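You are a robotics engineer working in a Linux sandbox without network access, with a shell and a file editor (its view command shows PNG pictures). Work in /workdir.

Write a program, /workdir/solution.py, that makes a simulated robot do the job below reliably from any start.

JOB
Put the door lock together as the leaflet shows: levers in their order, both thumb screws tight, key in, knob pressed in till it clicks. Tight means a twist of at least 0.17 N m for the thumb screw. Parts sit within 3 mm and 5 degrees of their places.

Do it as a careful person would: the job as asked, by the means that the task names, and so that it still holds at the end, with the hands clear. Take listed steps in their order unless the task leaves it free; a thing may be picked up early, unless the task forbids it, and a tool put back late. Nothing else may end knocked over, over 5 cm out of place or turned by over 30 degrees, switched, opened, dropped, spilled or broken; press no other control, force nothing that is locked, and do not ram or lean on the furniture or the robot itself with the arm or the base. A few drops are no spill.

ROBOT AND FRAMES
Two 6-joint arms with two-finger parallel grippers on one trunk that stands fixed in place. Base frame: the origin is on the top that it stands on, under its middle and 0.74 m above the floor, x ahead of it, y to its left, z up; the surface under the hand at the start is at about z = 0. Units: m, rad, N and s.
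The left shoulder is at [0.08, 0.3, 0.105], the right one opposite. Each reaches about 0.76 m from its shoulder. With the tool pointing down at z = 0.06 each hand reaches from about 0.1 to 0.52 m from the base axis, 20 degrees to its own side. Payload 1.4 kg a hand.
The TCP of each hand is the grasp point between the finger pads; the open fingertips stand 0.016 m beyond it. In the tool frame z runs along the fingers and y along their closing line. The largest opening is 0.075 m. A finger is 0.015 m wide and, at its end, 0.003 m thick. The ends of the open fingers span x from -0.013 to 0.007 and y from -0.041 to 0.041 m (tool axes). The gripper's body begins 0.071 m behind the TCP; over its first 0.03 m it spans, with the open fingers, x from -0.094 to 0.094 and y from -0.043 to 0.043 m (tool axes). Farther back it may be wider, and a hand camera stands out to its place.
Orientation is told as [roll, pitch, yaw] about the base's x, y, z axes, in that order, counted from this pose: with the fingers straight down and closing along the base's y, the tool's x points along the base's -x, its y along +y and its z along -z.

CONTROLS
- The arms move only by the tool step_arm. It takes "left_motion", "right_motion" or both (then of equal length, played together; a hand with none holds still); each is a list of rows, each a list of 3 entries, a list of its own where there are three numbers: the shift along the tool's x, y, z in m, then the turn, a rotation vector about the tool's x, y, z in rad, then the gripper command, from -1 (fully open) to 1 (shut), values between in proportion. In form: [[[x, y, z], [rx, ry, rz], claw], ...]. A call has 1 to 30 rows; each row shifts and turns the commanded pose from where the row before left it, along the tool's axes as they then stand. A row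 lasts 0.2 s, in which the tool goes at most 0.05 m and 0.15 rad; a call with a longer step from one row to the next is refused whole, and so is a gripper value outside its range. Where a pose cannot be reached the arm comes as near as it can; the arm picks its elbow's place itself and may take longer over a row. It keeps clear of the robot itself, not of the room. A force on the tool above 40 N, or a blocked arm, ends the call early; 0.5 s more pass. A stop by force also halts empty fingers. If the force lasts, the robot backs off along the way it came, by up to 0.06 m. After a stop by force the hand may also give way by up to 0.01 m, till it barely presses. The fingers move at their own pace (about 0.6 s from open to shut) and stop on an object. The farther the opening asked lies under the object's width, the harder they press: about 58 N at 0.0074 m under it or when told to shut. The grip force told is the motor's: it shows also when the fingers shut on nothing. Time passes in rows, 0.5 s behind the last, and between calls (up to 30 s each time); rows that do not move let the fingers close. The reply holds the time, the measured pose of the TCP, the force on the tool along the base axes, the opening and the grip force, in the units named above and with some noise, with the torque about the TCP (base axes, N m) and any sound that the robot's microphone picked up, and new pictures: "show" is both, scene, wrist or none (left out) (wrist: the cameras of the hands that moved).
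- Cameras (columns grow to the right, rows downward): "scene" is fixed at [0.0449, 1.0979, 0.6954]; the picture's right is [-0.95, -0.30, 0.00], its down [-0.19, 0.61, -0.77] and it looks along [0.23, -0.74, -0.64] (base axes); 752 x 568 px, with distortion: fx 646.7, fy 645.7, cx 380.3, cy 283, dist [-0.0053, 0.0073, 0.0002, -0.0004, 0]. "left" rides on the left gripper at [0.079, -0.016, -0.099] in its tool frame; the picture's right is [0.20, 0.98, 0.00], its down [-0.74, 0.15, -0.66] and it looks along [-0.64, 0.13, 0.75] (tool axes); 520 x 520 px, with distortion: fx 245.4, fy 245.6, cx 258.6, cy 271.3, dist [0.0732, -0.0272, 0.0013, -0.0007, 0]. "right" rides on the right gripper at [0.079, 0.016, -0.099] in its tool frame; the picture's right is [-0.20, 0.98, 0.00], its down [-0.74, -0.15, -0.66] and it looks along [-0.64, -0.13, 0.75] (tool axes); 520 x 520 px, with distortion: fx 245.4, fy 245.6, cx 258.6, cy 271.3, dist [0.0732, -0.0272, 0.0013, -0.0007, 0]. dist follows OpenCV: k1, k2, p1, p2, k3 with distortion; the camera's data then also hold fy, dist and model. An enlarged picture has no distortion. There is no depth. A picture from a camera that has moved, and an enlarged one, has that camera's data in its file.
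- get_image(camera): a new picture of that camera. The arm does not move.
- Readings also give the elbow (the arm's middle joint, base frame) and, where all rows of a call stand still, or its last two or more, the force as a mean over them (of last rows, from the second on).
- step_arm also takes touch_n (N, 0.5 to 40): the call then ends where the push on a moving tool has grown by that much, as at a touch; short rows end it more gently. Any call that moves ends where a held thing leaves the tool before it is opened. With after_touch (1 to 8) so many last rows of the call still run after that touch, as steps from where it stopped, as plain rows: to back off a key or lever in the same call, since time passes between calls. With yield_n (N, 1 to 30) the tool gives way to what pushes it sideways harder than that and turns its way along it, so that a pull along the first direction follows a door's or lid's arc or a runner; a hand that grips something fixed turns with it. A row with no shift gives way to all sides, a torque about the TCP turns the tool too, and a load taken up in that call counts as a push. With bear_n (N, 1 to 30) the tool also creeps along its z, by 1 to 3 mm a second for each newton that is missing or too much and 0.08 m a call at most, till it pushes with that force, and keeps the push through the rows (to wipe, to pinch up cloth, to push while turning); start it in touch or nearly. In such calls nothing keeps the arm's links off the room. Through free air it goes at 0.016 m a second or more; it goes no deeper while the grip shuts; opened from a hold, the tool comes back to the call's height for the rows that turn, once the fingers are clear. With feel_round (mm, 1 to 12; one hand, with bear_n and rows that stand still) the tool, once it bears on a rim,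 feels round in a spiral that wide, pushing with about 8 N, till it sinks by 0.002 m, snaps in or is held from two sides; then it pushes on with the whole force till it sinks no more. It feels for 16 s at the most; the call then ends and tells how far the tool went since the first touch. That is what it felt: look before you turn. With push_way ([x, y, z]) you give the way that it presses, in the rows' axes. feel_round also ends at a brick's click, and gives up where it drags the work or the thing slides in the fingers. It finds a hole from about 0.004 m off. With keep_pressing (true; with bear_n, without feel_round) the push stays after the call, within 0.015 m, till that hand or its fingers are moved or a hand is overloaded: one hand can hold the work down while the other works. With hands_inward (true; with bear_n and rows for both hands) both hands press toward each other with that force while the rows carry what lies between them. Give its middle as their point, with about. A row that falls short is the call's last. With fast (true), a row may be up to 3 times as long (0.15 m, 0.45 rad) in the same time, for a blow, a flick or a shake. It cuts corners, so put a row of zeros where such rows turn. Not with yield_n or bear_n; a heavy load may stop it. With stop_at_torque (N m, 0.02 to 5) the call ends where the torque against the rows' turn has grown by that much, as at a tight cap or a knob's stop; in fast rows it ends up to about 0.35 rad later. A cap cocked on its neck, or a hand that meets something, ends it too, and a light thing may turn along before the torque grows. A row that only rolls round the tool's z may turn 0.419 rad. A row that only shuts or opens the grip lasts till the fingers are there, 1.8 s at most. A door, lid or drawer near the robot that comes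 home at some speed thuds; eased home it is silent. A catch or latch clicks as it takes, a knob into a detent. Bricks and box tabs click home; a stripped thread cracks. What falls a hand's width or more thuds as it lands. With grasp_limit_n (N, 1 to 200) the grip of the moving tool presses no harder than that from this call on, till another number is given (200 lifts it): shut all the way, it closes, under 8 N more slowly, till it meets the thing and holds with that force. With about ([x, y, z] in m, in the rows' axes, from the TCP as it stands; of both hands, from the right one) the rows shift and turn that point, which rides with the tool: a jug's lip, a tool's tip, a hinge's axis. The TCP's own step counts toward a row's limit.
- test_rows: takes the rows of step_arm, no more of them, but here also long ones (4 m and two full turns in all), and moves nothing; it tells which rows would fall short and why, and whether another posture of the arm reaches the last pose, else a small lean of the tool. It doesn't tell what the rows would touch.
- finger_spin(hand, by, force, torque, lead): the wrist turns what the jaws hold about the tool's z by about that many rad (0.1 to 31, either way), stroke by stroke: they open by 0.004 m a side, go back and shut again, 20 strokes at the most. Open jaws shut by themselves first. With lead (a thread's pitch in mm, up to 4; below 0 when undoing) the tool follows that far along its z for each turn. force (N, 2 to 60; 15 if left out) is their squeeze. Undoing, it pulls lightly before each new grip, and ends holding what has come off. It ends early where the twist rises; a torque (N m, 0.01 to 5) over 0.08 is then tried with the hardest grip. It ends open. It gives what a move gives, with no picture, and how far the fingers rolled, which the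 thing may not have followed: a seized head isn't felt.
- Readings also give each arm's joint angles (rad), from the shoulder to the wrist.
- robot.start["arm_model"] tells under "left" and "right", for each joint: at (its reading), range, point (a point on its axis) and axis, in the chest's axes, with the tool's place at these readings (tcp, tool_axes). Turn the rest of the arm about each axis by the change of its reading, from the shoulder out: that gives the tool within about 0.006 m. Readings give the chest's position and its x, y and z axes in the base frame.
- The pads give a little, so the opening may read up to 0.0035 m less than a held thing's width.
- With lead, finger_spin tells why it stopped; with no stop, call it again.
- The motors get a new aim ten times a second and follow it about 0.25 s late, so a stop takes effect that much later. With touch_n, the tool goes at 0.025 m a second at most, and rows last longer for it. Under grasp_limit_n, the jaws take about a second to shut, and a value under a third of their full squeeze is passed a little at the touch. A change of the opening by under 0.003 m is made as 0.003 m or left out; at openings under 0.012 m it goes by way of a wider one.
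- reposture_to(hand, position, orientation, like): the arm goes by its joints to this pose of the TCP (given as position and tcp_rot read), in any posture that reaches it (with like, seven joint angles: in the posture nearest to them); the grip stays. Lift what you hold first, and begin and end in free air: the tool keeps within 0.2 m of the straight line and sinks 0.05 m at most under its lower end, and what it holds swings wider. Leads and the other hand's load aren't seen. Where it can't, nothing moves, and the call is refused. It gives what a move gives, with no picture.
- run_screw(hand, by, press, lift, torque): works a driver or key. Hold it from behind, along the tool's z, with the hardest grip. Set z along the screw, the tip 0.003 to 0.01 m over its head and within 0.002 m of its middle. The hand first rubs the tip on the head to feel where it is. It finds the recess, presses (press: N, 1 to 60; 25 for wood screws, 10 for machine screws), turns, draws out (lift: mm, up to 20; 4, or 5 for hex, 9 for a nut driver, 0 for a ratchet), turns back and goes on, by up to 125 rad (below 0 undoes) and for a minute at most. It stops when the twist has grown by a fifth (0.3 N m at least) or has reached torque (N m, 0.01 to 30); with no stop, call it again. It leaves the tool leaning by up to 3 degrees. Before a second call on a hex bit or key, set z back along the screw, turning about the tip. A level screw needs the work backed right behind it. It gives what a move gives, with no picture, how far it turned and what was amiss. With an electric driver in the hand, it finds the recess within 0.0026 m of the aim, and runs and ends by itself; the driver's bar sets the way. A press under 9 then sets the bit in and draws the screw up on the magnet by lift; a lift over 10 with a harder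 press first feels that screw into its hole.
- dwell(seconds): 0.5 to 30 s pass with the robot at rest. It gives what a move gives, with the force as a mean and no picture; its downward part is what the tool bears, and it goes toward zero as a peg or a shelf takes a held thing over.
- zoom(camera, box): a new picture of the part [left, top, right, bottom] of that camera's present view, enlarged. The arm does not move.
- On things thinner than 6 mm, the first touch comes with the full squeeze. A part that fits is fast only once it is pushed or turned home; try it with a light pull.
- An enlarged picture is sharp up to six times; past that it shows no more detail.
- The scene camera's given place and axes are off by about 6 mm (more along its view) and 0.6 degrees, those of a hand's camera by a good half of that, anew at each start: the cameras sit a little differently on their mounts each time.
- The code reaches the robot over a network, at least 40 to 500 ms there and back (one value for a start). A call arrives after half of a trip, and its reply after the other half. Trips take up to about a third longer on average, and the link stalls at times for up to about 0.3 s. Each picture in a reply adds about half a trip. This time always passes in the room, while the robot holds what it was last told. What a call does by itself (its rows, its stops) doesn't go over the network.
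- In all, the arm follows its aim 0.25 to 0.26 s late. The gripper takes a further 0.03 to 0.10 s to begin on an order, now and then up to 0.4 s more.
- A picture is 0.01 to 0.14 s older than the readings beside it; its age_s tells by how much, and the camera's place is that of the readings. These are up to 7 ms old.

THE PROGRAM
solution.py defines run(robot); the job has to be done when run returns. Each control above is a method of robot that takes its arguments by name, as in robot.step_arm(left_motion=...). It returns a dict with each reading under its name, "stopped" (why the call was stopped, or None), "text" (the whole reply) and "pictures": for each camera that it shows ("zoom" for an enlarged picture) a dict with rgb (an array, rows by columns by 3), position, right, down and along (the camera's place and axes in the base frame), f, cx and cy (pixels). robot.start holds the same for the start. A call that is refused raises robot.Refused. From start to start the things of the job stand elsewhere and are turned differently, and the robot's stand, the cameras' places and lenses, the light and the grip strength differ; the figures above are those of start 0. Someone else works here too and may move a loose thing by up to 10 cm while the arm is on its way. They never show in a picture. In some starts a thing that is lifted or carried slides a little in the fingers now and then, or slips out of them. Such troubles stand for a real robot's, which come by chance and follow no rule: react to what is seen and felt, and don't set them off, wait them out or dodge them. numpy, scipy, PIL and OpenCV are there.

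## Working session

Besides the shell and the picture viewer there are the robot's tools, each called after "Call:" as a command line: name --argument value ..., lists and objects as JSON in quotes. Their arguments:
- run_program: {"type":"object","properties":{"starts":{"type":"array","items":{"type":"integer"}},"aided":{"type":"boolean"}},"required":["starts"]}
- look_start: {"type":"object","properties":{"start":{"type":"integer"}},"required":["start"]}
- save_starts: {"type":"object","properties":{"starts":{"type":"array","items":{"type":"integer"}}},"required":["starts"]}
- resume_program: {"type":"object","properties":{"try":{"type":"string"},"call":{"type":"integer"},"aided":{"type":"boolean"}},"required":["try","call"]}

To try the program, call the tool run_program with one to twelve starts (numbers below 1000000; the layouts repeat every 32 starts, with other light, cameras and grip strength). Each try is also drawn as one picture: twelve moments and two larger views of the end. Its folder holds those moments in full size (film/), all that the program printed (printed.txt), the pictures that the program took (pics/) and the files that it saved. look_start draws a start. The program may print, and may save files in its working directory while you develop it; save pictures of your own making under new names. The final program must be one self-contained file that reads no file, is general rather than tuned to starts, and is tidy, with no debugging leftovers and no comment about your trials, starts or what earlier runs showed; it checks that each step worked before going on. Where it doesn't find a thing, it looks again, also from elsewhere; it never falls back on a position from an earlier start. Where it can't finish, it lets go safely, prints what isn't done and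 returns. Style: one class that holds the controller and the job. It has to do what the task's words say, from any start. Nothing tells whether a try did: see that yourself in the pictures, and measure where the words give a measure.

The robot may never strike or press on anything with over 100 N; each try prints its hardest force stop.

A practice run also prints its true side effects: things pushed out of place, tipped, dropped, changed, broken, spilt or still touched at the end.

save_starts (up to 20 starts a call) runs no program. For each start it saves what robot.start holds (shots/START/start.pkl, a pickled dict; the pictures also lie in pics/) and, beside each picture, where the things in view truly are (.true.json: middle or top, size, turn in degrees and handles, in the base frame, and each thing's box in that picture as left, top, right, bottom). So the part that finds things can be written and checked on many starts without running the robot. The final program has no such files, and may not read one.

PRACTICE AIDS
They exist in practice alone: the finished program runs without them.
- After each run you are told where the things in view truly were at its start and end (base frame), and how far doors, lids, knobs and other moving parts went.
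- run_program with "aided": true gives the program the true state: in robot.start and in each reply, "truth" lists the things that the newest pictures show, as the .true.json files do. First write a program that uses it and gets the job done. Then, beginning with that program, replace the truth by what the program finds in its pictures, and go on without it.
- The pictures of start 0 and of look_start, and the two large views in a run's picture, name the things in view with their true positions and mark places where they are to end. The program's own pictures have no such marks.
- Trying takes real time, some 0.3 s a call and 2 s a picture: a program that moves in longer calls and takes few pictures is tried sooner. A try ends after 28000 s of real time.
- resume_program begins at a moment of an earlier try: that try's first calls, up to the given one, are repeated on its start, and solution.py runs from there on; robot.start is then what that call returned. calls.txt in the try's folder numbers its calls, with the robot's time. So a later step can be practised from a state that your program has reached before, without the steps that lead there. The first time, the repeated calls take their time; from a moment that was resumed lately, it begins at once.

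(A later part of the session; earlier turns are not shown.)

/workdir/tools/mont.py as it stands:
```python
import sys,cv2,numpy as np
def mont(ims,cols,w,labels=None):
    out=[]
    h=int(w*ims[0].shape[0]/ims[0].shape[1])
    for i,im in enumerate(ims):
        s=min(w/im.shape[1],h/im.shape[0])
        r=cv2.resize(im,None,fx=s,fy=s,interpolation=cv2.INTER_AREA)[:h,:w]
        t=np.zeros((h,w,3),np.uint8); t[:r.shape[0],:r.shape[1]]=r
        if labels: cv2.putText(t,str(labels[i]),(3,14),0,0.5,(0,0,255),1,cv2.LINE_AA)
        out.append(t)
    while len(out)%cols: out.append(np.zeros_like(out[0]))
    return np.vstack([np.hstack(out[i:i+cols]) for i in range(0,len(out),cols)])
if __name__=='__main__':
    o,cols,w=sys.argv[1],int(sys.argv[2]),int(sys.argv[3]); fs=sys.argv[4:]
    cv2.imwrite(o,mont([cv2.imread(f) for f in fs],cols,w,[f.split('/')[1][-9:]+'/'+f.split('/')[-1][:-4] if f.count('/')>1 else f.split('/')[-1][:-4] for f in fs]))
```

```bash
cd /workdir && cat tools/lg.sh; grep -E "PLAN|TAKE|SITS|INSERT|FIND|FOUND|examine|checkpoint|TRAVEL|take " runs/032_start10/log.txt | cut -c1-220
```

```text
#!/bin/bash
# lg.sh RUN [from-pattern] [drop-regex]
sed -n "/${2:-.}/,\$p" /workdir/runs/$1*/log.txt | sed 's/  */ /g; s/\[ /[/g; s/\. / /g; s/\.\]/]/g; s/-0\([] ]\)/0\1/g' | grep -Ev "${3:-^ \[|see_grip}" | cut -c1-${W:-150}
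== checkpoint lock call 12 t 33 real 32 {'step': 22, 'zoom': 5}
FIND all
examine [-417.5   79.3] -> [('follower', array([-413.,   81.,  -16.,   -0.,   -0.,   39.])), ('brass lever', array([-453.,  178.,   -1.,   -0.,  177.,   30.]))] 26s
examine [-55.3 131.1] -> [('latch bolt', array([-115.,  125.,    1.,   -0.,    0.,  172.]))] 30s
examine [-370.8  -12.5] -> [('knob', array([-392.,    9.,    5.,   32.,   69.,  -40.]))] 24s
examine [309.5 257.9] -> [] 21s
examine [204.7 126.6] -> [('cover', array([216.,  96.,  12.,   0.,   0.,  -0.]))] 22s
examine [142.4 -71.2] -> [('blue lever', array([186., -74.,   8.,   0.,  -0.,   0.]))] 20s
examine [-290.1 -130.5] -> [('first screw', array([-284., -126.,    1.,    0.,   -1.,  -39.]))] 20s
examine [101.6 180.4] -> [('second screw', array([106., 179.,   1., -61.,  88.,  95.]))] 22s
examine [139.4 -16.1] -> [] 21s
examine [234.3 -19.5] -> [('copper lever', array([186., -20.,   8.,   1.,  -0.,  -0.]))] 21s
examine [ 145.2 -131.4] -> [] 21s
examine [-227.9  -72.7] -> [('dead bolt', array([-201., -128.,    1.,    1.,    1.,  108.]))] 24s
examine [328.6 232.2] -> [] 19s
examine [-13.2 189.6] -> [] 17s
examine [  55.4 -123.1] -> [('key', array([  74., -124.,    4.,    0.,  -21.,    1.]))] 17s
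examine [340.1 271.8] -> [] 17s
examine [-47.3 -59.3] -> [] 10s
examine [  51.4 -233. ] -> [] 14s
examine [ -37.6 -204.7] -> [] 12s
examine [-82.1 -53. ] -> [] 7s
examine [-494.8   17.1] -> [] 10s
examine [139.4 -16.1] -> [] 16s
examine [234.2 -24.5] -> [] 17s
examine [-408.2   59. ] -> [] 20s
examine [314.5 257.7] -> [('spring', array([ 273.,  282.,   -7., -108.,   21.,  102.]))] 19s
examine [  55.4 -123.1] -> [] 17s
FOUND; missing []
== checkpoint found call 204 t 518 real 610 {'step': 317, 'zoom': 117}
PLAN latch bolt 0 final at [-136.8  128.6   19.9] tip [22.  0.  3.] w 7.6+14 lean 0/0 goal [25. 26.  7.  0.  0.  0.] 0s
  take 207 latch bolt score 0.41 n 626 [-1.   0.5 -0.1] [-1.2  0.3  0.1]
  take 211 latch bolt score 0.45 n 539 [-0.2 -0.   1.5] [0.3 1.6 0.1]
TAKE -> True gap 7.3
INSERT -> True
SITS latch bolt True []
== checkpoint latch bolt call 254 t 609 real 725 {'step': 414, 'zoom': 131}
PLAN follower 0 final at [-411.6   82.2   19.9] tip [-0.5  0.2 16.5] w 17.9+14 lean 9/9 goal [-20.  26.   4.   0.   0.   0.] 1s
  take 257 follower score 0.02 n 354 [-2.3  2.7  0.1] [-0.6  0.6  0.6]
TAKE -> False gap 32.4
FIND ['follower']
examine [-449.7   20.4] -> [('follower', array([-442.,   23.,  -13.,    0.,   -1.,   47.]))] 12s
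FOUND; missing []
== checkpoint refound call 265 t 630 real 750 {'step': 426, 'zoom': 137}
PLAN follower 1 final at [-441.8   22.9   19.3] tip [ 0.   0.  16.5] w 17.9+14 lean 1/0 goal [-20.  26.   4.   0.   0.   0.] 2s
  take 268 follower score 0.43 n 343 [-0.5  1.4 -0.2] [ 0.3 -0.1  0.1]
  take 271 follower score 0.43 n 319 [ 0.3  0.1 -0.9] [-0.6  0.2 -0.1]
TAKE -> True gap 16.5
INSERT -> True
SITS follower True []
== checkpoint follower call 335 t 748 real 903 {'step': 547, 'zoom': 160}
PLAN spring NONE [ 273.1  281.8   -6.5 -107.6   20.9  101.7]
== checkpoint noplan spring call 335 t 748 real 907 {'step': 547, 'zoom': 160}
FIND ['spring']
examine [324.5 257.3] -> [('spring', array([ 268.,  287.,   -7., -110.,   35.,  112.]))] 11s
examine [330.6 287.1] -> [] 12s
FOUND; missing []
== checkpoint refound call 350 t 781 real 936 {'step': 560, 'zoom': 167}
PLAN spring NONE [ 268.2  284.5   -6.5 -107.4   35.5  108.4]
== checkpoint noplan spring call 350 t 781 real 939 {'step': 560, 'zoom': 167}
FIND ['spring']
examine [314.5 257.7] -> [('spring', array([ 276.,  288.,  -29., -106.,   37.,  106.]))] 7s
FOUND; missing []
== checkpoint refound call 358 t 796 real 952 {'step': 565, 'zoom': 170}
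PLAN spring NONE [ 276.   288.5  -28.6 -105.7   36.6  106.2]
== checkpoint noplan spring call 358 t 796 real 953 {'step': 565, 'zoom': 170}
FIND ['spring']
examine [309.5 257.9] -> [('spring', array([244., 307., -21.,  19.,  89., -25.]))] 8s
FOUND; missing []
== checkpoint refound call 366 t 810 real 965 {'step': 570, 'zoom': 174}
PLAN spring NONE [243.7 307.4 -20.8  19.   89.  -25.5]
== checkpoint noplan spring call 366 t 810 real 968 {'step': 570, 'zoom': 174}
FIND ['spring']
examine [314.5 257.7] -> [('spring', array([ 276.,  288.,  -28., -106.,   45.,  112.]))] 8s
FOUND; missing []
== checkpoint refound call 374 t 824 real 980 {'step': 575, 'zoom': 177}
PLAN spring NONE [ 276.4  288.1  -28.4 -106.    45.2  112. ]
== checkpoint noplan spring call 374 t 824 real 982 {'step': 575, 'zoom': 177}
FIND ['spring']
examine [309.5 257.9] -> [('spring', array([243., 307., -17.,  26.,  87., -26.]))] 8s
FOUND; missing []
== checkpoint refound call 382 t 838 real 994 {'step': 581, 'zoom': 180}
PLAN spring NONE [243.1 307.2 -16.5  25.9  87.3 -25.8]
== checkpoint noplan spring call 382 t 838 real 998 {'step': 581, 'zoom': 180}
FIND ['spring']
examine [314.5 257.7] -> [('spring', array([ 273.,  285.,  -17., -106.,   31.,  103.]))] 8s
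FOUND; missing []
== checkpoint refound call 390 t 853 real 1010 {'step': 586, 'zoom': 184}
PLAN spring NONE [ 272.6  285.3  -16.9 -105.9   30.7  103. ]
== checkpoint noplan spring call 390 t 853 real 1013 {'step': 586, 'zoom': 184}
FIND ['spring']
examine [309.5 257.9] -> [('spring', array([242., 308., -19.,  22.,  88., -26.]))] 8s
FOUND; missing []
== checkpoint refound call 398 t 868 real 1026 {'step': 591, 'zoom': 188}
PLAN spring NONE [241.9 308.1 -19.3  22.1  88.3 -26.2]
== checkpoint noplan spring call 398 t 868 real 1029 {'step': 591, 'zoom': 188}
```

```bash
cd /workdir && grep -E "PLAN|TAKE|SITS|INSERT|FIND|FOUND|checkpoint|TRAVEL|TIGHT|PRESS|STOP|heard|overlook" runs/032_start4/log.txt | cut -c1-200
```

```text
== checkpoint lock call 12 t 32 real 31 {'step': 21, 'zoom': 5}
FIND all
FOUND; missing []
== checkpoint found call 159 t 385 real 449 {'step': 239, 'zoom': 86, 'test': 1}
PLAN latch bolt 0 final at [-223.5  105.5   19.3] tip [22.  0.  3.] w 7.6+14 lean 0/0 goal [25. 26.  7.  0.  0.  0.] 0s
TAKE -> True gap 7.5
INSERT -> True
SITS latch bolt True []
== checkpoint latch bolt call 220 t 486 real 576 {'step': 343, 'zoom': 104, 'test': 1}
PLAN follower 0 STAGE at [110.9 185.8  14. ] tip [-4.  -3.  10.5] w 25.9+14 lean 9/17 goal [-275.  -85.   11.   91.  -12.  -35.] 6s
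TAKE -> True gap 24.8
PLAN follower 0 STAGE at [-289.8  -96.6   26.9] tip [-4.  -2.4  8.2] w 25.9+14 lean 36/54 goal [-289.  -95.    1.    0.    0.  180.] 6s
TAKE -> True gap 24.5
PLAN follower 0 final at [-288.9  -95.    29.1] tip [ 0.  0. 12.] w 17.9+14 lean 0/0 goal [-20.  26.   4.   0.   0.   0.] 1s
TAKE -> True gap 16.2
INSERT -> True
SITS follower True []
== checkpoint follower call 324 t 704 real 829 {'step': 552, 'zoom': 126, 'test': 1}
PLAN spring NONE [-367.7   86.5    5.5 -110.    25.6  108. ]
== checkpoint noplan spring call 324 t 704 real 831 {'step': 552, 'zoom': 126, 'test': 1}
FIND ['spring']
FOUND; missing []
== checkpoint refound call 332 t 721 real 851 {'step': 563, 'zoom': 131, 'test': 1}
PLAN spring 1 final at [-375.4   92.1   17.8] tip [-3.5  0.  18. ] w 11.0+14 lean 9/9 goal [-71.  26.  18. 127.   0. 127.] 2s
TAKE -> True gap 9.9
INSERT -> True
SITS spring True []
== checkpoint spring call 389 t 822 real 941 {'step': 634, 'zoom': 144, 'test': 1}
PLAN dead bolt 0 final at [-357.4  -84.6   24.7] tip [43.7  0.5  8.5] w 37.2+14 lean 9/9 goal [ 27. -22.   7.   0.   0.   0.] 1s
TAKE -> True gap 37.6
INSERT -> True
SITS dead bolt True []
== checkpoint dead bolt call 455 t 922 real 1047 {'step': 718, 'zoom': 160, 'test': 1}
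PLAN brass lever 0 final at [168.  -20.1  23.9] tip [-18.    0.   -1.5] w 22.0+14 lean 0/0 goal [-14. -22.  11.   0.   0.   0.] 1s
TAKE -> True gap 21.1
INSERT -> True
SITS brass lever True []
== checkpoint brass lever call 506 t 1002 real 1138 {'step': 792, 'zoom': 172, 'test': 1}
PLAN copper lever 0 final at [ 168.8 -130.4   23.2] tip [-18.    0.   -1.5] w 22.0+14 lean 0/0 goal [-14. -22.  15.   0.   0.   0.] 1s
TAKE -> True gap 21.1
INSERT -> True
SITS copper lever True []
== checkpoint copper lever call 555 t 1082 real 1218 {'step': 854, 'zoom': 183, 'test': 1}
PLAN blue lever 0 final at [168.3 -75.3  24.3] tip [-18.    0.   -1.5] w 22.0+14 lean 0/0 goal [-14. -22.  20.   0.   0.   0.] 1s
TAKE -> True gap 20.9
INSERT -> True
SITS blue lever True []
== checkpoint blue lever call 599 t 1155 real 1294 {'step': 914, 'zoom': 195, 'test': 1}
PLAN cover 0 final at [193.9 119.6  34.4] tip [-19.5  26.4   5. ] w 29.6+14 lean 9/9 goal [ 0.  0. 27.  0.  0.  0.] 0s
TAKE -> True gap 29.2
INSERT -> True
SITS cover True []
== checkpoint cover call 648 t 1236 real 1391 {'step': 992, 'zoom': 207, 'test': 1}
PLAN first screw 0 final at [-221.8  -65.    30.6] tip [ 0.  0. 14.] w 22.7+14 lean 1/0 goal [-58.  -2.  19.   0.   0.   0.] 1s
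TAKE -> True gap 21.4
INSERT -> True
SITS first screw True []
== checkpoint first screw call 689 t 1305 real 1472 {'step': 1056, 'zoom': 218, 'test': 1}
PLAN second screw 0 final at [ 128.9 -225.3   18.3] tip [ 0.  0. 14.] w 22.7+14 lean 1/0 goal [52.  2. 19.  0.  0.  0.] 2s
TAKE -> True gap 21.4
INSERT -> True
SITS second screw True []
== checkpoint second screw call 733 t 1378 real 1556 {'step': 1122, 'zoom': 229, 'test': 2}
TIGHTEN first screw True
== checkpoint tight first screw call 812 t 1651 real 2051 {'step': 1615, 'zoom': 230, 'test': 2}
TIGHTEN second screw True
== checkpoint tight second screw call 899 t 1958 real 2615 {'step': 2176, 'zoom': 232, 'test': 2}
PLAN key 0 final at [  51.  -124.6   70.3] tip [ 0.  0. 54.] w 4.8+14 lean 4/0 goal [ -6. -41.   4.   0.   0.   0.] 0s
TAKE -> True gap 4.3
INSERT -> True
SITS key True []
== checkpoint key call 956 t 2038 real 2815 {'step': 2353, 'zoom': 251, 'test': 2}
PLAN knob 0 STAGE at [-284.   -28.7   22.6] tip [ 2.7  0.  27.4] w 9.0+14 lean 42/44 goal [-320. -115.    4.  -38.   66.   51.] 1s
TAKE -> True gap 7.1
PLAN knob 0 final at [-289.3  -55.4   30.5] tip [-5.3 -0.  59.7] w 46.0+14 lean 37/36 goal [-20.  26.   6.  -0.  -0. -90.] 1s
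TAKE -> True gap 44.9
  overlook 1010 True
  overlook 1010 True
  overlook 1015 True
  overlook 1020 True
  overlook 1024 True
  overlook 1027 True
  overlook 1032 True
  overlook 1035 True
  overlook 1037 True
  overlook 1040 True
  overlook 1046 True
  overlook 1051 True
  overlook 1139 True
  overlook 1182 True
  overlook 1186 True
  overlook 1189 True
  overlook 1192 True
  overlook 1197 True
  overlook 1200 True
  overlook 1202 True
  overlook 1205 True
  overlook 1209 True
INSERT -> True
SITS knob True []
== checkpoint knob call 1216 t 2412 real 3638 {'step': 3044, 'zoom': 357, 'test': 2}
   [1229] step 4  z114.8 F[ 3.2 -0.7 19.3] T0.00 gap11.7 g0  heard: snap
PRESS knob True
```

View /workdir/runs/032_start4/film.png

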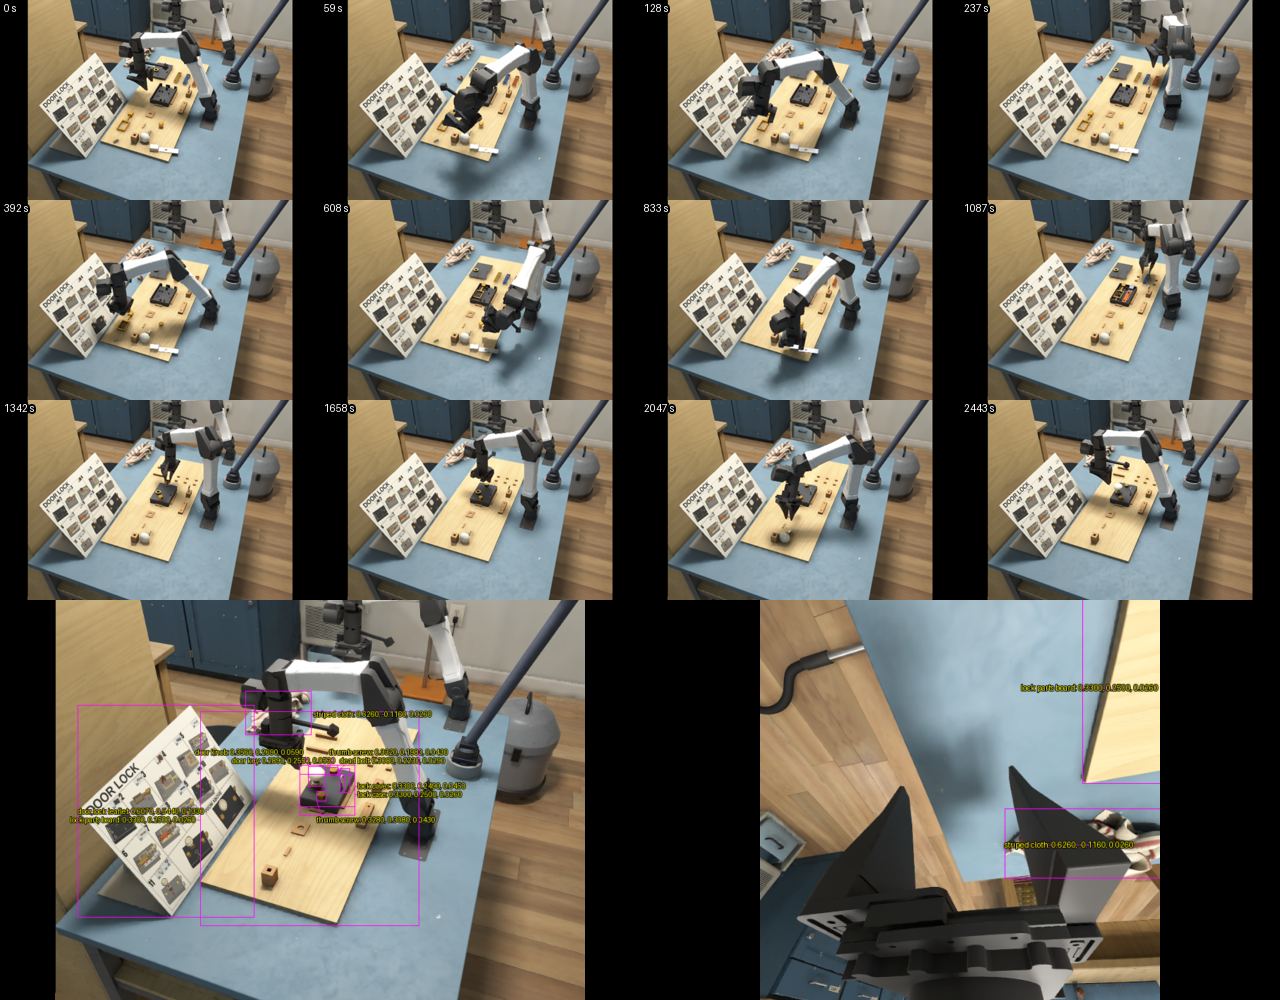

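```bash
cd /workdir && grep -E "^  id|examine" runs/032_start10/log.txt | head -70 | cut -c1-150 | grep -v "^examine.*\[\]xx"; ls runs/032_start10/ov | grep id | head -70 | tr '\n' ' '
```

```text
  id 34 [('brass lever', 0.36), ('dead bolt', 0.32), ('copper lever', 0.24)]
  id 34 [('follower', 0.35), ('dead bolt', 0.29), ('copper lever', 0.25)]
examine [-417.5   79.3] -> [('follower', array([-413.,   81.,  -16.,   -0.,   -0.,   39.])), ('brass lever', array([-453.,  178.,   -1.,   -0.,  177.,
  id 41 [('latch bolt', 0.46), ('follower', 0.1)]
examine [-55.3 131.1] -> [('latch bolt', array([-115.,  125.,    1.,   -0.,    0.,  172.]))] 30s
  id 48 [('knob', 0.39), ('copper lever', 0.12), ('blue lever', 0.12)]
examine [-370.8  -12.5] -> [('knob', array([-392.,    9.,    5.,   32.,   69.,  -40.]))] 24s
  id 54 [('dead bolt', 0.27), ('copper lever', 0.16), ('blue lever', 0.15)]
examine [309.5 257.9] -> [] 21s
  id 61 [('cover', 0.56), ('dead bolt', 0.28)]
examine [204.7 126.6] -> [('cover', array([216.,  96.,  12.,   0.,   0.,  -0.]))] 22s
  id 67 [('blue lever', 0.51), ('copper lever', 0.32)]
examine [142.4 -71.2] -> [('blue lever', array([186., -74.,   8.,   0.,  -0.,   0.]))] 20s
  id 73 [('first screw', 0.39)]
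examine [-290.1 -130.5] -> [('first screw', array([-284., -126.,    1.,    0.,   -1.,  -39.]))] 20s
  id 80 [('second screw', 0.32), ('follower', 0.12)]
examine [101.6 180.4] -> [('second screw', array([106., 179.,   1., -61.,  88.,  95.]))] 22s
  id 86 [('copper lever', 0.3), ('dead bolt', 0.09)]
examine [139.4 -16.1] -> [] 21s
  id 92 [('copper lever', 0.31), ('dead bolt', 0.16), ('follower', 0.08)]
examine [234.3 -19.5] -> [('copper lever', array([186., -20.,   8.,   1.,  -0.,  -0.]))] 21s
  id 98 [('copper lever', 0.49), ('dead bolt', 0.15)]
examine [ 145.2 -131.4] -> [] 21s
  id 104 [('dead bolt', 0.46), ('follower', 0.09)]
examine [-227.9  -72.7] -> [('dead bolt', array([-201., -128.,    1.,    1.,    1.,  108.]))] 24s
  id 110 [('follower', 0.18), ('key', 0.14), ('spring', 0.14)]
examine [328.6 232.2] -> [] 19s
  id 116 [('spring', 0.06), ('follower', 0.03)]
examine [-13.2 189.6] -> [] 17s
  id 122 [('key', 0.26), ('spring', 0.04), ('follower', 0.02)]
  id 122 [('key', 0.26), ('spring', 0.04), ('follower', 0.02)]
examine [  55.4 -123.1] -> [('key', array([  74., -124.,    4.,    0.,  -21.,    1.]))] 17s
  id 128 [('key', 0.28), ('spring', 0.21), ('follower', 0.15)]
examine [340.1 271.8] -> [] 17s
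examine [-47.3 -59.3] -> [] 10s
  id 138 [('follower', 0.03)]
examine [  51.4 -233. ] -> [] 14s
  id 143 []
examine [ -37.6 -204.7] -> [] 12s
examine [-82.1 -53. ] -> [] 7s
examine [-494.8   17.1] -> [] 10s
  id 180 [('follower', 0.21), ('spring', 0.12)]
examine [139.4 -16.1] -> [] 16s
  id 186 [('follower', 0.13)]
examine [234.2 -24.5] -> [] 17s
  id 192 [('follower', 0.4), ('key', 0.1), ('spring', 0.11)]
  id 192 [('key', 0.06), ('spring', 0.0)]
examine [-408.2   59. ] -> [] 20s
  id 198 [('spring', 0.26), ('key', 0.15)]
  id 198 [('key', 0.26)]
examine [314.5 257.7] -> [('spring', array([ 273.,  282.,   -7., -108.,   21.,  102.]))] 19s
  id 204 [('key', 0.33)]
examine [  55.4 -123.1] -> [] 17s
  id 265 [('follower', 0.43)]
examine [-449.7   20.4] -> [('follower', array([-442.,   23.,  -13.,    0.,   -1.,   47.]))] 12s
  id 343 [('spring', 0.18)]
  id 343 [('spring', 0.18)]
  id 343 [('spring', 0.18)]
  id 343 [('spring', 0.18)]
examine [324.5 257.3] -> [('spring', array([ 268.,  287.,   -7., -110.,   35.,  112.]))] 11s
  id 350 [('spring', 0.22)]
examine [330.6 287.1] -> [] 12s
  id 358 [('spring', 0.27)]
examine [314.5 257.7] -> [('spring', array([ 276.,  288.,  -29., -106.,   37.,  106.]))] 7s
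  id 366 [('spring', 0.28)]
examine [309.5 257.9] -> [('spring', array([244., 307., -21.,  19.,  89., -25.]))] 8s
  id 374 [('spring', 0.28)]
examine [314.5 257.7] -> [('spring', array([ 276.,  288.,  -28., -106.,   45.,  112.]))] 8s
  id 382 [('spring', 0.3)]
examine [309.5 257.9] -> [('spring', array([243., 307., -17.,  26.,  87., -26.]))] 8s
0034_id0.jpg 0034_id1.jpg 0041_id0.jpg 0041_id1.jpg 0048_id0.jpg 0048_id1.jpg 0054_id0.jpg 0054_id1.jpg 0061_id0.jpg 0061_id1.jpg 0067_id0.jpg 0067_id1.jpg 0073_id0.jpg 0073_id1.jpg 0080_id0.jpg 0080_id1.jpg 0086_id0.jpg 0086_id1.jpg 0092_id0.jpg 0092_id1.jpg 0098_id0.jpg 0098_id1.jpg 0104_id0.jpg 0104_id1.jpg 0110_id0.jpg 0110_id1.jpg 0116_id0.jpg 0116_id1.jpg 0122_id0.jpg 0122_id1.jpg 0128_id0.jpg 0128_id1.jpg 0138_id0.jpg 0138_id1.jpg 0143_id0.jpg 0180_id0.jpg 0180_id1.jpg 0186_id0.jpg 0186_id1.jpg 0192_id0.jpg 0192_id1.jpg 0198_id0.jpg 0198_id1.jpg 0204_id0.jpg 0204_id1.jpg 0265_id0.jpg 0265_id1.jpg 0343_id0.jpg 0343_id1.jpg 0350_id0.jpg 0350_id1.jpg 0358_id0.jpg 0358_id1.jpg 0366_id0.jpg 0366_id1.jpg 0374_id0.jpg 0374_id1.jpg 0382_id0.jpg 0382_id1.jpg 0390_id0.jpg 0390_id1.jpg 0398_id0.jpg 0398_id1.jpg 
```

```bash
cd /workdir && sed -n 214,232p src/p5_see.py
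```

```text
        prior, shape = spread((8, 8, 5), (part.sway, part.sway, 9)), part.shape
        for view, widths in zip([*views, views[0]], [(2.5, 1.3, 0.6)] + [(3, 1.6, 0.8, 0.4, 0.25)] * (len(views) - 1) + [(1.3, 0.6, 0.25)]):
            fits.append(self.judge(view, name, place, prior, widths))
            place, prior = fits[-1].pose, np.linalg.inv(3 * np.linalg.inv(fits[-1].info) + np.linalg.inv(spread(0.7, 0.3)))
            place = levelled(shape, place) if name == 'spring' else place
        afloat = max(self.room(carry(place, shape.skin), views[0].skip).min() - 2.5 * MM, 0)
        merits = np.array([fit.merit for fit in fits[1:]])
        merit = (merits.mean() + merits.min()) / 2 * np.exp(-afloat / 0.012)
        hues = [hue_at(view, shape, place, view.others) for view in views] if part.hue and merit > 0.2 else []
        merit *= max((0.7 + 0.3 * np.exp(-((hue - part.hue) / 14) ** 2) for hue in hues if hue is not None), default=1)
        return NS(name=name, pose=place, merit=merit, worth=merit * sum(fit.bulk for fit in fits[1:]) ** 0.2, fits=fits[1:])

    def identify(self, views, spot, names):
        """Fits of the named parts to what some views show round a spot, the best first."""
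        plain, found = [self.remainder(view, *names) for view in views], []
        shown = {name: [coiled(view, spot) for view in plain] if name == 'spring' else plain for name in names}
        for view in {id(view): view for each in shown.values() for view in each}.values():
            view.skip, view.others, view.sharp = names, self.in_the_way(view, *names), np.argwhere(sharp(view))[::5, ::-1]
        for k, view in enumerate(plain):
```

```bash
cd /workdir/runs/032_start10/ov && python /workdir/tools/mont.py /workdir/view/m.jpg 4 420 0034_id0.jpg 0034_id1.jpg 0116_id0.jpg 0116_id1.jpg 0122_id0.jpg 0122_id1.jpg 0198_id0.jpg 0198_id1.jpg 0086_id0.jpg 0086_id1.jpg 0098_id0.jpg 0098_id1.jpg
```

```text
(no output)
```

View /workdir/view/m.jpg

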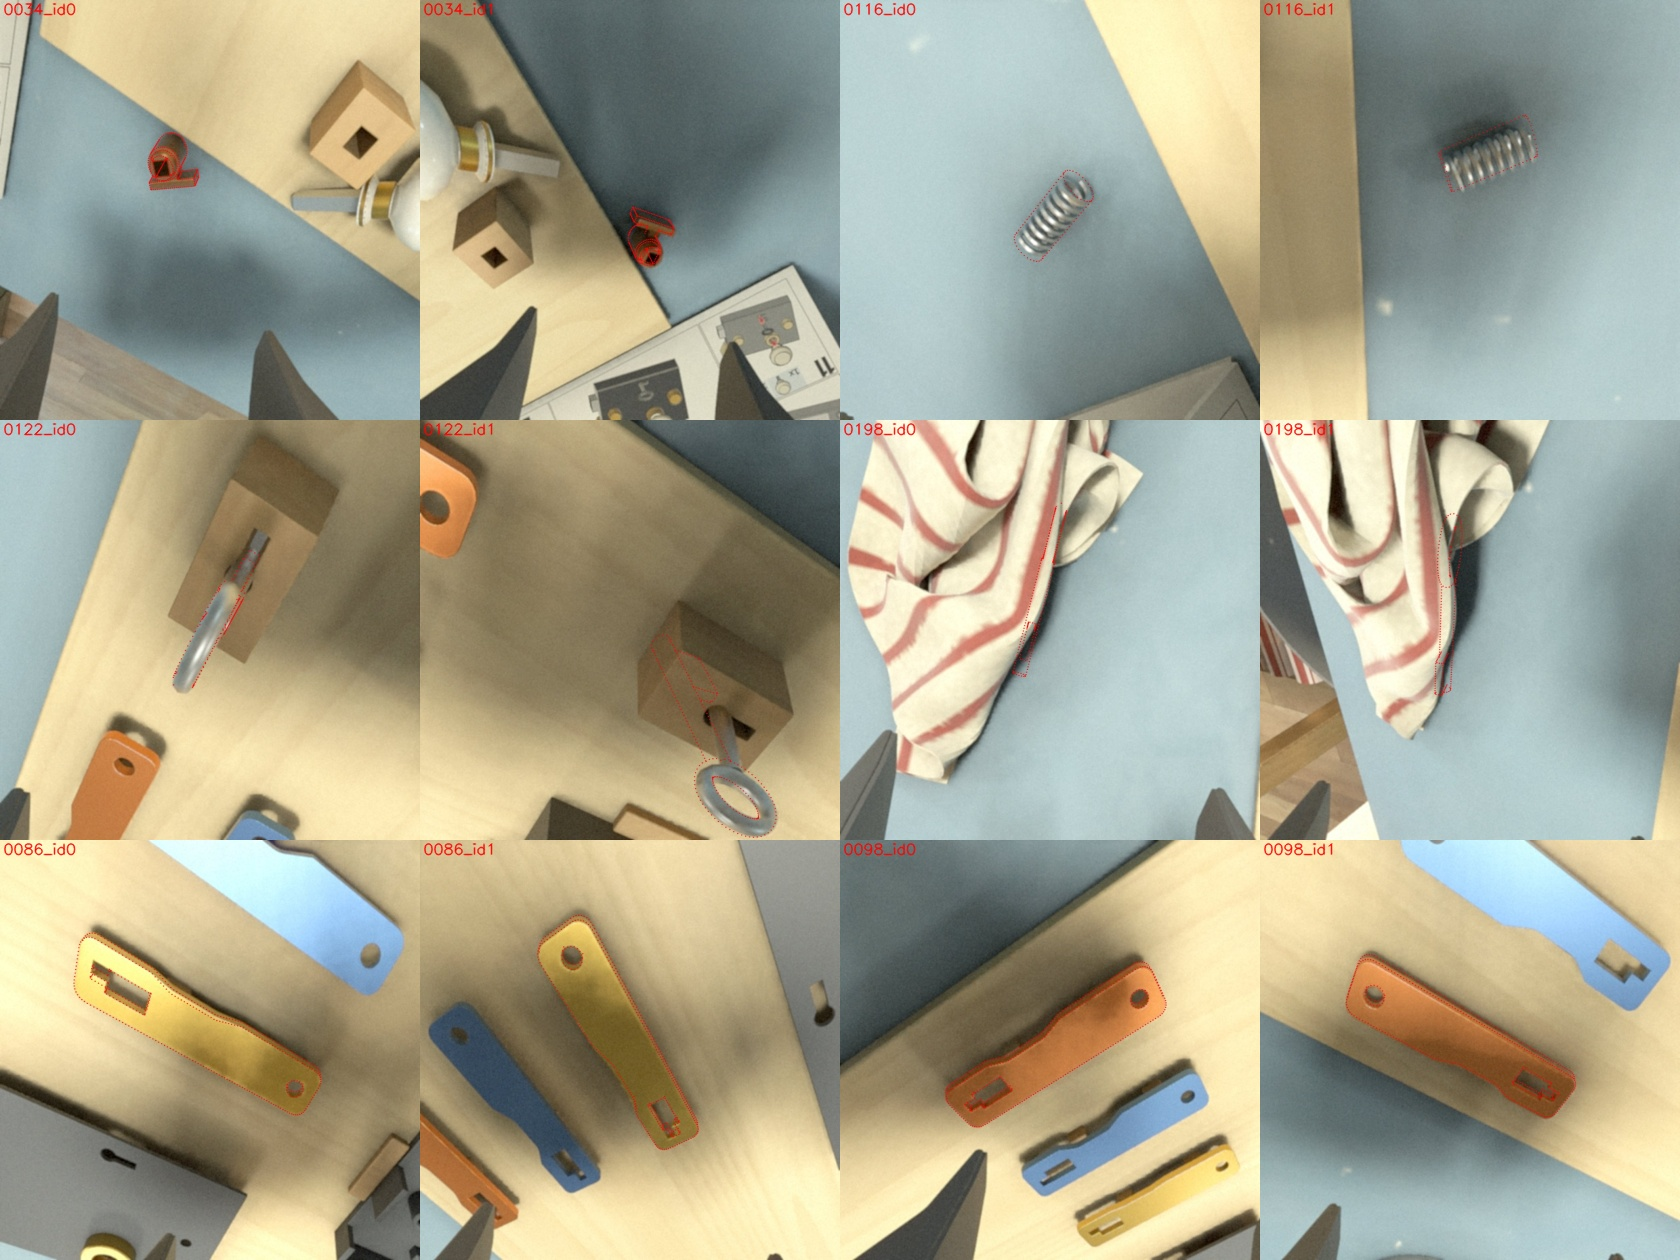

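```bash
cd /workdir && cat tools/t_id.py | head -50; sed -n 1,60p dev/d.py | cut -c1-220; ls runs/032_start10 runs/032_start10/pics | head -30; ls runs/*/survey.pkl | wc -l; grep -A3 "cloth" view/summ.txt | head -8 | cut -c1-200; df -h /workdir | tail -1
```

```text
import os; os.environ['OMP_NUM_THREADS']=os.environ['OPENBLAS_NUM_THREADS']='1'
import sys; sys.path.insert(0,'/workdir/dev')
from d import *
from multiprocessing import Pool
cv2.setNumThreads(1)
only=[a for a in sys.argv[1:] if not a.isdigit()]
def one(st):
    D=survey(st); s=D.s; out=[]; C=[v for v in D.views if v.tag=='close']
    for V in zip(C[::2],C[1::2]):
        v=V[0]; name=NAMES[v.thing['name']]
        if only and not any(o in name for o in only): continue
        c=carry(D.W,v.thing['centre']); s.gap=v.gap; t=time.time()
        F=s.identify(V,np.r_[c[:2]+.004,.01],[n for n in s.parts if n!='second screw'])
        if not F: out.append((st,name,'NOFIT',np.hstack([draw(v) for v in V]),None)); continue
        f=F[0]; sh=s.parts[f.name].shape; d=(carry(f.pose,sh.middle)-c)*1e3
        im=np.hstack([cv2.resize(draw(v,[(sh,f.pose)],scale=2,rad=22,crop=90),(300,300),interpolation=cv2.INTER_AREA) for v in V])
        g=next((g for g in F if g.name!=f.name),NS(name='-',merit=0,worth=0)); tilt=np.degrees(np.arccos(f.pose[2,2])); dt=tilt-(v.thing['tilt'] if name!='spring' else 90)
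        dy=(np.degrees(np.arctan2(f.pose[1,0],f.pose[0,0]))-(v.thing['yaw']+90)+180)%360-180
        good=f.name==name and norm(d)<6 and abs(dt)<8 and (abs(dy)<6 or name in('spring','first screw','knob') or tilt>30)
        out.append((st,name,'ok' if good else 'BAD',im,(f.name,round(f.merit,2),g.name,round(g.merit,2),d.round(),round(dt),round(dy)),f.merit,g.worth/f.worth,d,hue_at(v,sh,f.pose,s.hand_in(v)),time.time()-t,dt))
    return out
if __name__=='__main__':
    R=sum(Pool(2).map(one,[int(a) for a in sys.argv[1:] if a.isdigit()] or [32,33,36,42,45,49,62],1),[])
    bad=[r for r in R if r[2]!='ok']
    for r in bad: print(r[:3],r[4])
    for n in NAMES.values():
        G=[r for r in R if r[1]==n and r[2]=='ok']
        if G: print(n,len(G),'merit',np.percentile([r[5] for r in G],(0,50)),'next',np.percentile([r[6] for r in G],(50,100)),'err',np.abs([r[7] for r in G]).max(0).round(1),'tilt %.0f'%max(abs(r[10]) for r in G),'hue',[r[8] and int(r[8]) for r in G] if 'lever' in n else '','t %.0f'%np.mean([r[9] for r in G]))
    show=(bad or R)[:12]; save(mont([r[3] for r in show],3,500,['%d %s'%r[:2] for r in show]))
import sys,pickle,glob,time; sys.path.insert(0,'/workdir/dev'); sys.path.insert(0,'/workdir/tools')
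from lock import *
from mont import mont
np.set_printoptions(precision=2,suppress=True,linewidth=200)
def draw(view,items=(),others=(),scale=1,gamma=1.0,crop=None,rad=10):
    im=(255*(view.rgb[...,::-1]/255.)**gamma).astype(np.uint8)
    im=cv2.resize(im,None,fx=scale,fy=scale,interpolation=cv2.INTER_CUBIC); allp=[]
    items=list(items)
    for k,(sh,p) in enumerate(items):
        pts,_=outline(sh,p,view.pose[:3,3],list(others)+[it for j,it in enumerate(items) if j!=k and not it[0].members])
        if not len(pts): continue
        px,d=project(view,pts); px=((px+.5)*scale-.5)[d>.01]
        if k==0: allp=px
        for x,y in px:
            if abs(x)<1e4 and abs(y)<1e4: cv2.circle(im,(int(x*16),int(y*16)),rad,[(0,0,255),(0,255,0),(255,0,255),(255,255,0)][k%4],-1,cv2.LINE_AA,4)
    if crop and len(allp):
        c=(allp.min(0)+allp.max(0))/2; h=int((allp.max(0)-allp.min(0)).max()/2+crop); im=cv2.getRectSubPix(im,(2*h,2*h),tuple(c))
    return im
def ortho(view,place,xr,yr,z,res=8,grid=10,gamma=1.0):
    xs=np.arange(xr[0],xr[1],1/res); ys=np.arange(yr[1],yr[0],-1/res)
    P=np.stack([*np.meshgrid(xs,ys),np.full((len(ys),len(xs)),z)],-1)*MM
    im=cv2.remap(view.rgb[...,::-1].copy(),project(view,carry(place,P))[0].astype(np.float32),None,cv2.INTER_CUBIC)
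    im=(255*(im/255.)**gamma).astype(np.uint8); o=im.copy()
    if not grid: return im
    for x in range(int(np.ceil(xr[0]/grid))*grid,xr[1],grid):
        u=int((x-xr[0])*res); cv2.line(o,(u,0),(u,9999),(0,255,255),1); cv2.putText(im,str(x),(u+1,10),0,.4,(0,0,255),1);cv2.putText(o,str(x),(u+1,10),0,.4,(0,0,255),1)
    for y in range(int(np.ceil(yr[0]/grid))*grid,yr[1],grid):
        v=int((yr[1]-y)*res); cv2.line(o,(0,v),(9999,v),(0,255,255),1); cv2.putText(im,str(y),(0,v-1),0,.4,(0,0,255),1);cv2.putText(o,str(y),(0,v-1),0,.4,(0,0,255),1)
    return cv2.addWeighted(im,.75,o,.25,0)
def save(im,n='m'): cv2.imwrite('/workdir/view/%s.jpg'%n,im,[cv2.IMWRITE_JPEG_QUALITY,88])
def pp(p): return np.r_[p[:3,3]*1e3,np.degrees(turn_of(p))]

NAMES={'latch bolt':'latch bolt','spindle follower':'follower','coil spring':'spring','dead bolt':'dead bolt','brass lock lever':'brass lever','copper lock lever':'copper lever','blued lock lever':'blue lever','lock cove
_S=[]
def smith(start):
    import copy
    s=Locksmith.__new__(Locksmith)
    import lock
    if not _S: _S.append((lock_parts(),board_shapes(),[finger_shape(1),finger_shape(-1)]))
    a,b,c=lock.lock_parts,lock.board_shapes,lock.finger_shape
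    lock.lock_parts=lambda:_S[0][0]; lock.finger_shape=lambda k:_S[0][2][k<0]
    s.__init__(NS(start=start)); lock.lock_parts,lock.finger_shape=a,c
    return s
def survey(start):
    f=sorted(glob.glob('/workdir/runs/*_start%d/survey.pkl'%start))[-1]; D=NS(**pickle.load(open(f,'rb')))
    s=smith(D.start); s.stand,s.flaws,s.sightings,s.mount_seen=D.stand,D.flaws,[x if len(x)==5 else (*x[:3],s.case.middle,x[3]) for x in D.sightings],D.mount_seen
    s.fixed=[(b,np.eye(4)) for b in [s.case]+_S[0][1]]
    s.bounds['leaflet'] = block(-570, -25, 0, 200, 0, 300), pose((0, 0.168, TABLE), tipped(-27, 0))
    s.bounds['shoulder'] = block(-45, 45, -45, 45, 0, 150), s.stand @ pose(s.points[0] * (1, 1, 0))
    s.bounds['foot'] = block(-38, 38, -102, 102, 0, 22), s.bounds['shoulder'][1]
    D.s=s; D.views=[]
    for o in D.out:
        v=make_view(o['pic']); v.raw=v.pose; v.q=o['q']; v.way=o['way']; v.tag=o['tag']; v.thing=o.get('thing'); v.gap=o['gap']
        v.pose=o['pose'] if o['tag']=='cal' or o.get('anchored') else s.arm(v.q,v.way)[0]@s.lens(); D.views.append(v)
    D.true=[(NAMES[n],carry(D.W,t['centre']),t) for n,ts in D.truth.items() if n in NAMES for t in ts]
    return D
runs/032_start10:
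calls.txt
ck_follower.pkl
ck_found.pkl
ck_latch_bolt.pkl
ck_lock.pkl
ck_noplan_spring.pkl
ck_refound.pkl
film
film.png
log.txt
ov
pics
printed.txt
solution.py

runs/032_start10/pics:
000_left.json
000_left.png
000_right.json
000_right.png
000_scene.json
000_scene.png
003_zoom.json
003_zoom.png
004_zoom.json
004_zoom.png
008_zoom.json
008_zoom.png
011_zoom.json
17
striped cloth 32
    0 [0.626, -0.116, 0.026] None None None None
    1 [0.676, -0.116, 0.026] None None None None
    2 [0.676, -0.116, 0.026] None None None None
/dev/vda        252G  4.2G   77G   6% /
```

```bash
cd /workdir && W=170 tools/lg.sh 032_start4 "PLAN knob 0 final" "^ \[.*gap4[0-9]|see_grip|overlook" | head -120
```

```text
PLAN knob 0 final at [-289.3 -55.4 30.5] tip [-5.3 0 59.7] w 46.0+14 lean 37/36 goal [-20 26 6 0 0 -90] 1s
 [987] step 19 z90.4 F[-0.4 0.7 2.1] T0.03 gap60.2 g0 
 anchor 988 True [-1.4 2.5 0.6]
 take 989 knob score 0.44 n 344 [-2.5 0.2 -0.8] [-0.3 2.7 4.8]
 [990] step 10 z58.3 F[-6.4 -2.2 0.3] T0.03 gap60.2 g0 
 [991] step 9 z55.1 F[0 -0.6 -0.6] T-0.01 gap60.2 g0 
 shake [-4 0 11 0 5 3] miss [4 12 -11 -2 0 4]
 [992] step 9 z54.5 F[3.2 1.1 -0.7] T0.04 gap60.2 g0 
 shake [-4 -12 11 2 0 -4] miss [1 10 -2 -3 0 -2]
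 [993] step 9 z56.6 F[1 0.5 -1.4] T0.04 gap60.2 g0 
 shake [-1 -10 2 3 0 2] miss [1 3 -1 0 0 -2]
 take 994 knob score 0.41 n 352 [-1.2 -0.6 0.4] [1.9 3.2 1.3]
 [995] step 3 z54.6 F[-6.1 -2.1 -0.7] T-0.08 gap60.2 g0 
 [996] step 9 z50.0 F[-1.4 -1 -0.7] T-0.02 gap60.2 g0 
 shake [1 11 7 -5 -1 3] miss [1 -1 -2 -2 1 4]
 [997] step 4 z47.3 F[1.1 0.3 2 ] T0.06 gap60.2 g0 
 shake [2 1 0 -2 4 2] miss [-2 -2 0 2 -12 -2]
TAKE -> True gap 44.9
 anchor 1004 True [-0.1 -0.3 1.2]
 shake [5 -2 0 -11 -3 0] miss [-2 -7 14 -5 5 2]
 locate 1010 2 [0.6 0.6 -0.3] [0.9 2.1 -19.8]
 WATCH 1010 off [-1.3 -0.6 38.1] [5.5 0.9 -19.4] L [-0.7 0.3 -0.4] []
 shake [0 0 0 0 117 344] miss [0 1 1 -6 -5 -9]
 dip 31 -> 31 lag 26
 locate 1015 2 [0.2 -1.5 0 ] [-0.1 -0.4 -0.7]
 WATCH 1015 off [0.8 3.7 35.8] [4.7 -6.9 -1.4] L [0.4 0.5 0.5] []
 shake [0 0 0 10 9 21] miss [-3 0 0 -9 -3 -4]
 dip 15 -> 14 lag 28
 locate 1020 2 [0.1 -0.8 -0.1] [-1.7 -0.7 -0.1]
 WATCH 1020 off [0.7 3.6 35.5] [2.8 -7.6 -0.4] L [0.1 0 0.3] []
 shake [0 0 0 8 2 4] miss [-4 9 0 0 -1 3]
 dip 5 -> 12 lag 8
 locate 1024 2 [0 -0.3 0.2] [-0.1 -1.4 1.2]
 WATCH 1024 off [0.9 0.1 28.1] [1.1 -8.9 1 ] L [0.5 -0.1 -0.3] []
 shake [0 0 0 -3 -4 -20] miss [-2 0 1 3 3 6]
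 locate 1027 2 [0 0.1 0.1] [-0.3 0 0.9]
 WATCH 1027 off [-0.6 -0.5 27.5] [0.8 -8.1 0.7] L [0.1 -0.2 -0.3] []
 shake [0 0 0 -5 -7 -11] miss [0 0 1 2 2 3]
 dip -10 -> -16 lag -14
 locate 1032 2 [0.2 0.1 -0.2] [0.3 -0.1 -2.4]
 WATCH 1032 off [-0.3 0.5 31.1] [1.7 -8 -1.8] L [-0.4 0.1 -0.2] []
 shake [0 0 0 1 9 31] miss [0 1 2 0 1 -5]
 locate 1035 2 [-0.1 0 0.1] [0.3 -0.7 0.3]
 WATCH 1035 off [0.1 1 30.9] [2.1 -9.3 0.2] L [0 -0.1 0.2] []
 locate 1037 2 [-0.1 0.1 0 ] [-0.2 0 -0.1]
 WATCH 1037 off [0.1 0.9 30.8] [2 -9.4 0.5] L [0 0.1 0.1] []
 dip 29 -> 36 lag 4
 locate 1040 2 [0 -0.1 0.2] [-0.2 0.5 2.1]
 WATCH 1040 off [-0.3 -1 20.9] [0.1 -8.6 1.7] L [0.5 0 0 ] []
 shake [0 0 0 -10 -12 -29] miss [-3 0 1 6 -1 4]
 dip 26 -> 26 lag 32
 locate 1046 2 [0.2 -0.5 0.1] [-1.4 -0.4 1.8]
 WATCH 1046 off [0.5 0.5 18.7] [-1.7 -8.5 2.8] L [-0.2 0.1 0.6] []
 shake [0 0 0 -5 -17 -51] miss [0 0 1 2 -1 3]
 dip 23 -> 9 HELD lag 34
 locate 1051 2 [0.1 -0.4 0.1] [-1.3 -0.1 1 ]
 WATCH 1051 off [0.5 0.3 18 ] [-3.1 -7.7 2.1] L [0.4 0 0.2] []
 shake [0 0 0 -1 -13 -38] miss [0 4 0 -4 -4 -2]
 dip 20 -> 9 HELD lag 40
 WATCH 1056 off [0.5 1.8 16.9] [-3.5 -6.8 -0.1] L [-1 0.2 0.1] []
 dip -19 -> -23 lag -22
 WATCH 1060 off [0.5 1 19.7] [-2.7 -6.9 -0.2] L [0.6 -0.4 -1 ] []
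 shake [0 0 0 2 2 1] miss [3 0 5 -6 3 4]
 WATCH 1062 off [0 0.6 18.2] [-2.7 -6.8 0.1] L [-0.4 0.1 0.2] []
 shake [0 0 0 1 -2 -3] miss [0 -1 1 -2 0 -2]
 dip -12 -> -14 lag -18
 WATCH 1066 off [0.1 1.3 22 ] [-2 -6.8 -0.2] L [0.7 -0.1 -0.5] []
 WATCH 1067 off [0.1 1.3 21.9] [-2 -6.8 -0.2] L [0 0 0] []
 dip 30 -> 34 lag 29
 WATCH 1072 off [0.1 1.9 17.3] [-3.3 -6.7 -0.1] L [-0.6 0.2 1.3] []
 shake [0 0 0 5 0 1] miss [0 -2 0 -5 -2 -2]
 dip 22 -> 5 HELD lag 40
 WATCH 1076 off [0.2 2.2 17.2] [-3.4 -6.7 -0.2] L [0.1 0.2 0.1] []
 shake [0 0 0 9 1 3] miss [-1 0 0 -10 -4 -6]
 dip 21 -> 3 HELD lag 39
 WATCH 1080 off [0.4 2.7 17.1] [-3.4 -6.6 -0.5] L [0.3 0 0.1] []
 dip -20 -> -19 lag -22
 WATCH 1083 off [0.3 1.6 19.2] [-2.9 -6.7 -0.5] L [0.2 -0.4 -1.2] []
 shake [0 0 0 4 4 6] miss [-1 1 3 -7 -5 -1]
 WATCH 1085 off [0.4 1.6 18.4] [-2.9 -6.8 -0.2] L [0.2 0 0.5] []
 shake [0 0 0 4 3 0] miss [5 0 -1 -3 0 0]
 dip -12 -> -10 lag -22
 WATCH 1089 off [0.3 1.5 20.5] [-2.5 -6.8 -0.3] L [-0.8 0 -0.5] []
 shake [0 0 0 2 3 2] miss [1 1 1 -1 3 3]
 WATCH 1091 off [-0.2 1.5 20.4] [-2.4 -6.7 0.1] L [-0.3 0.3 0.4] []
 shake [0 0 0 1 -1 -2] miss [-2 1 0 -2 0 3]
 WATCH 1093 off [-0.2 1.5 20.2] [-2.4 -6.8 0.1] L [0 0.1 -0.1] []
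 shake [0 0 0 2 -1 -2] miss [-2 1 -1 -2 0 1]
 WATCH 1095 off [-0.2 1.5 20 ] [-2.4 -6.7 -0.1] L [0 0.1 0 ] []
 WATCH 1096 off [-0.2 1.5 20.1] [-2.4 -6.7 0 ] L [-0.1 -0.1 0 ] []
 dip 22 -> 26 lag 28
 WATCH 1100 off [0.1 3 16.7] [-3.2 -6.7 0 ] L [-0.1 0.1 0.6] []
 shake [0 0 0 8 0 -2] miss [0 -2 -1 -7 -2 -1]
 dip 22 -> 2 HELD lag 34
 WATCH 1103 off [0.2 3.1 16.7] [-3.2 -6.6 -0.1] L [0.2 0 0.1] []
 shake [0 0 0 11 1 0] miss [-2 0 -1 -12 -1 -4]
 dip 20 -> 5 HELD lag 37
 WATCH 1107 off [0.4 3.2 16.6] [-3.4 -6.4 -0.2] L [0.5 -0.3 0.2] []
 dip -23 -> -31 lag -20
 WATCH 1111 off [0.1 1.4 21.3] [-2.2 -6.4 -0.5] L [0.3 -0.1 -1.2] []
 shake [0 0 0 5 2 8] miss [3 1 0 -5 0 -4]
 WATCH 1113 off [0 1.1 21.1] [-2.2 -6.5 -0.1] L [-0.6 0 0.2] []
 shake [0 0 0 3 -1 1] miss [-2 0 0 -5 2 0]
 WATCH 1115 off [-0.1 1.2 21 ] [-2.2 -6.6 0 ] L [0.6 -0.1 -0.1] []
 shake [0 0 0 4 -2 0] miss [-2 0 2 -4 0 2]
 WATCH 1117 off [0 1.1 20.9] [-2.2 -6.6 0.1] L [0.3 0.2 0.1] []
 shake [0 0 0 3 -2 -1] miss [4 0 2 -5 2 0]
 WATCH 1119 off [0 1.1 20.8] [-2.2 -6.6 -0.1] L [-0.5 0 0.1] []
 shake [0 0 0 4 -1 2] miss [0 0 1 -3 1 3]
 WATCH 1121 off [0 1.1 20.7] [-2.2 -6.7 0.1] L [0.1 0.2 0 ] []
 shake [0 0 0 3 -3 -3] miss [-2 0 0 -4 1 4]
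 WATCH 1123 off [0.1 1 20.6] [-2.3 -6.6 0.1] L [0.4 -0.1 0 ] []
 shake [0 0 0 3 -2 -3] miss [-2 1 0 -3 -2 -4]
 WATCH 1125 off [0.1 1 20.6] [-2.3 -6.6 -0.4] L [-0.1 0.2 0 ] []
 shake [0 0 0 4 1 6] miss [-2 1 -1 -4 -2 -3]
 WATCH 1127 off [0.2 0.9 20.5] [-2.3 -6.6 -0.1] L [0.2 -0.3 -0.3] []
 shake [0 0 0 3 0 1] miss [5 0 1 -4 1 1]
 WATCH 1129 off [0.2 0.9 20.5] [-2.3 -6.6 -0.1] L [-1.1 0.3 0.4] []
 dip 25 -> 22 HELD lag 35
 WATCH 1133 off [0.3 1.4 18.3] [-3.1 -6.6 -0.1] L [-0.2 0.1 0.6] []
```

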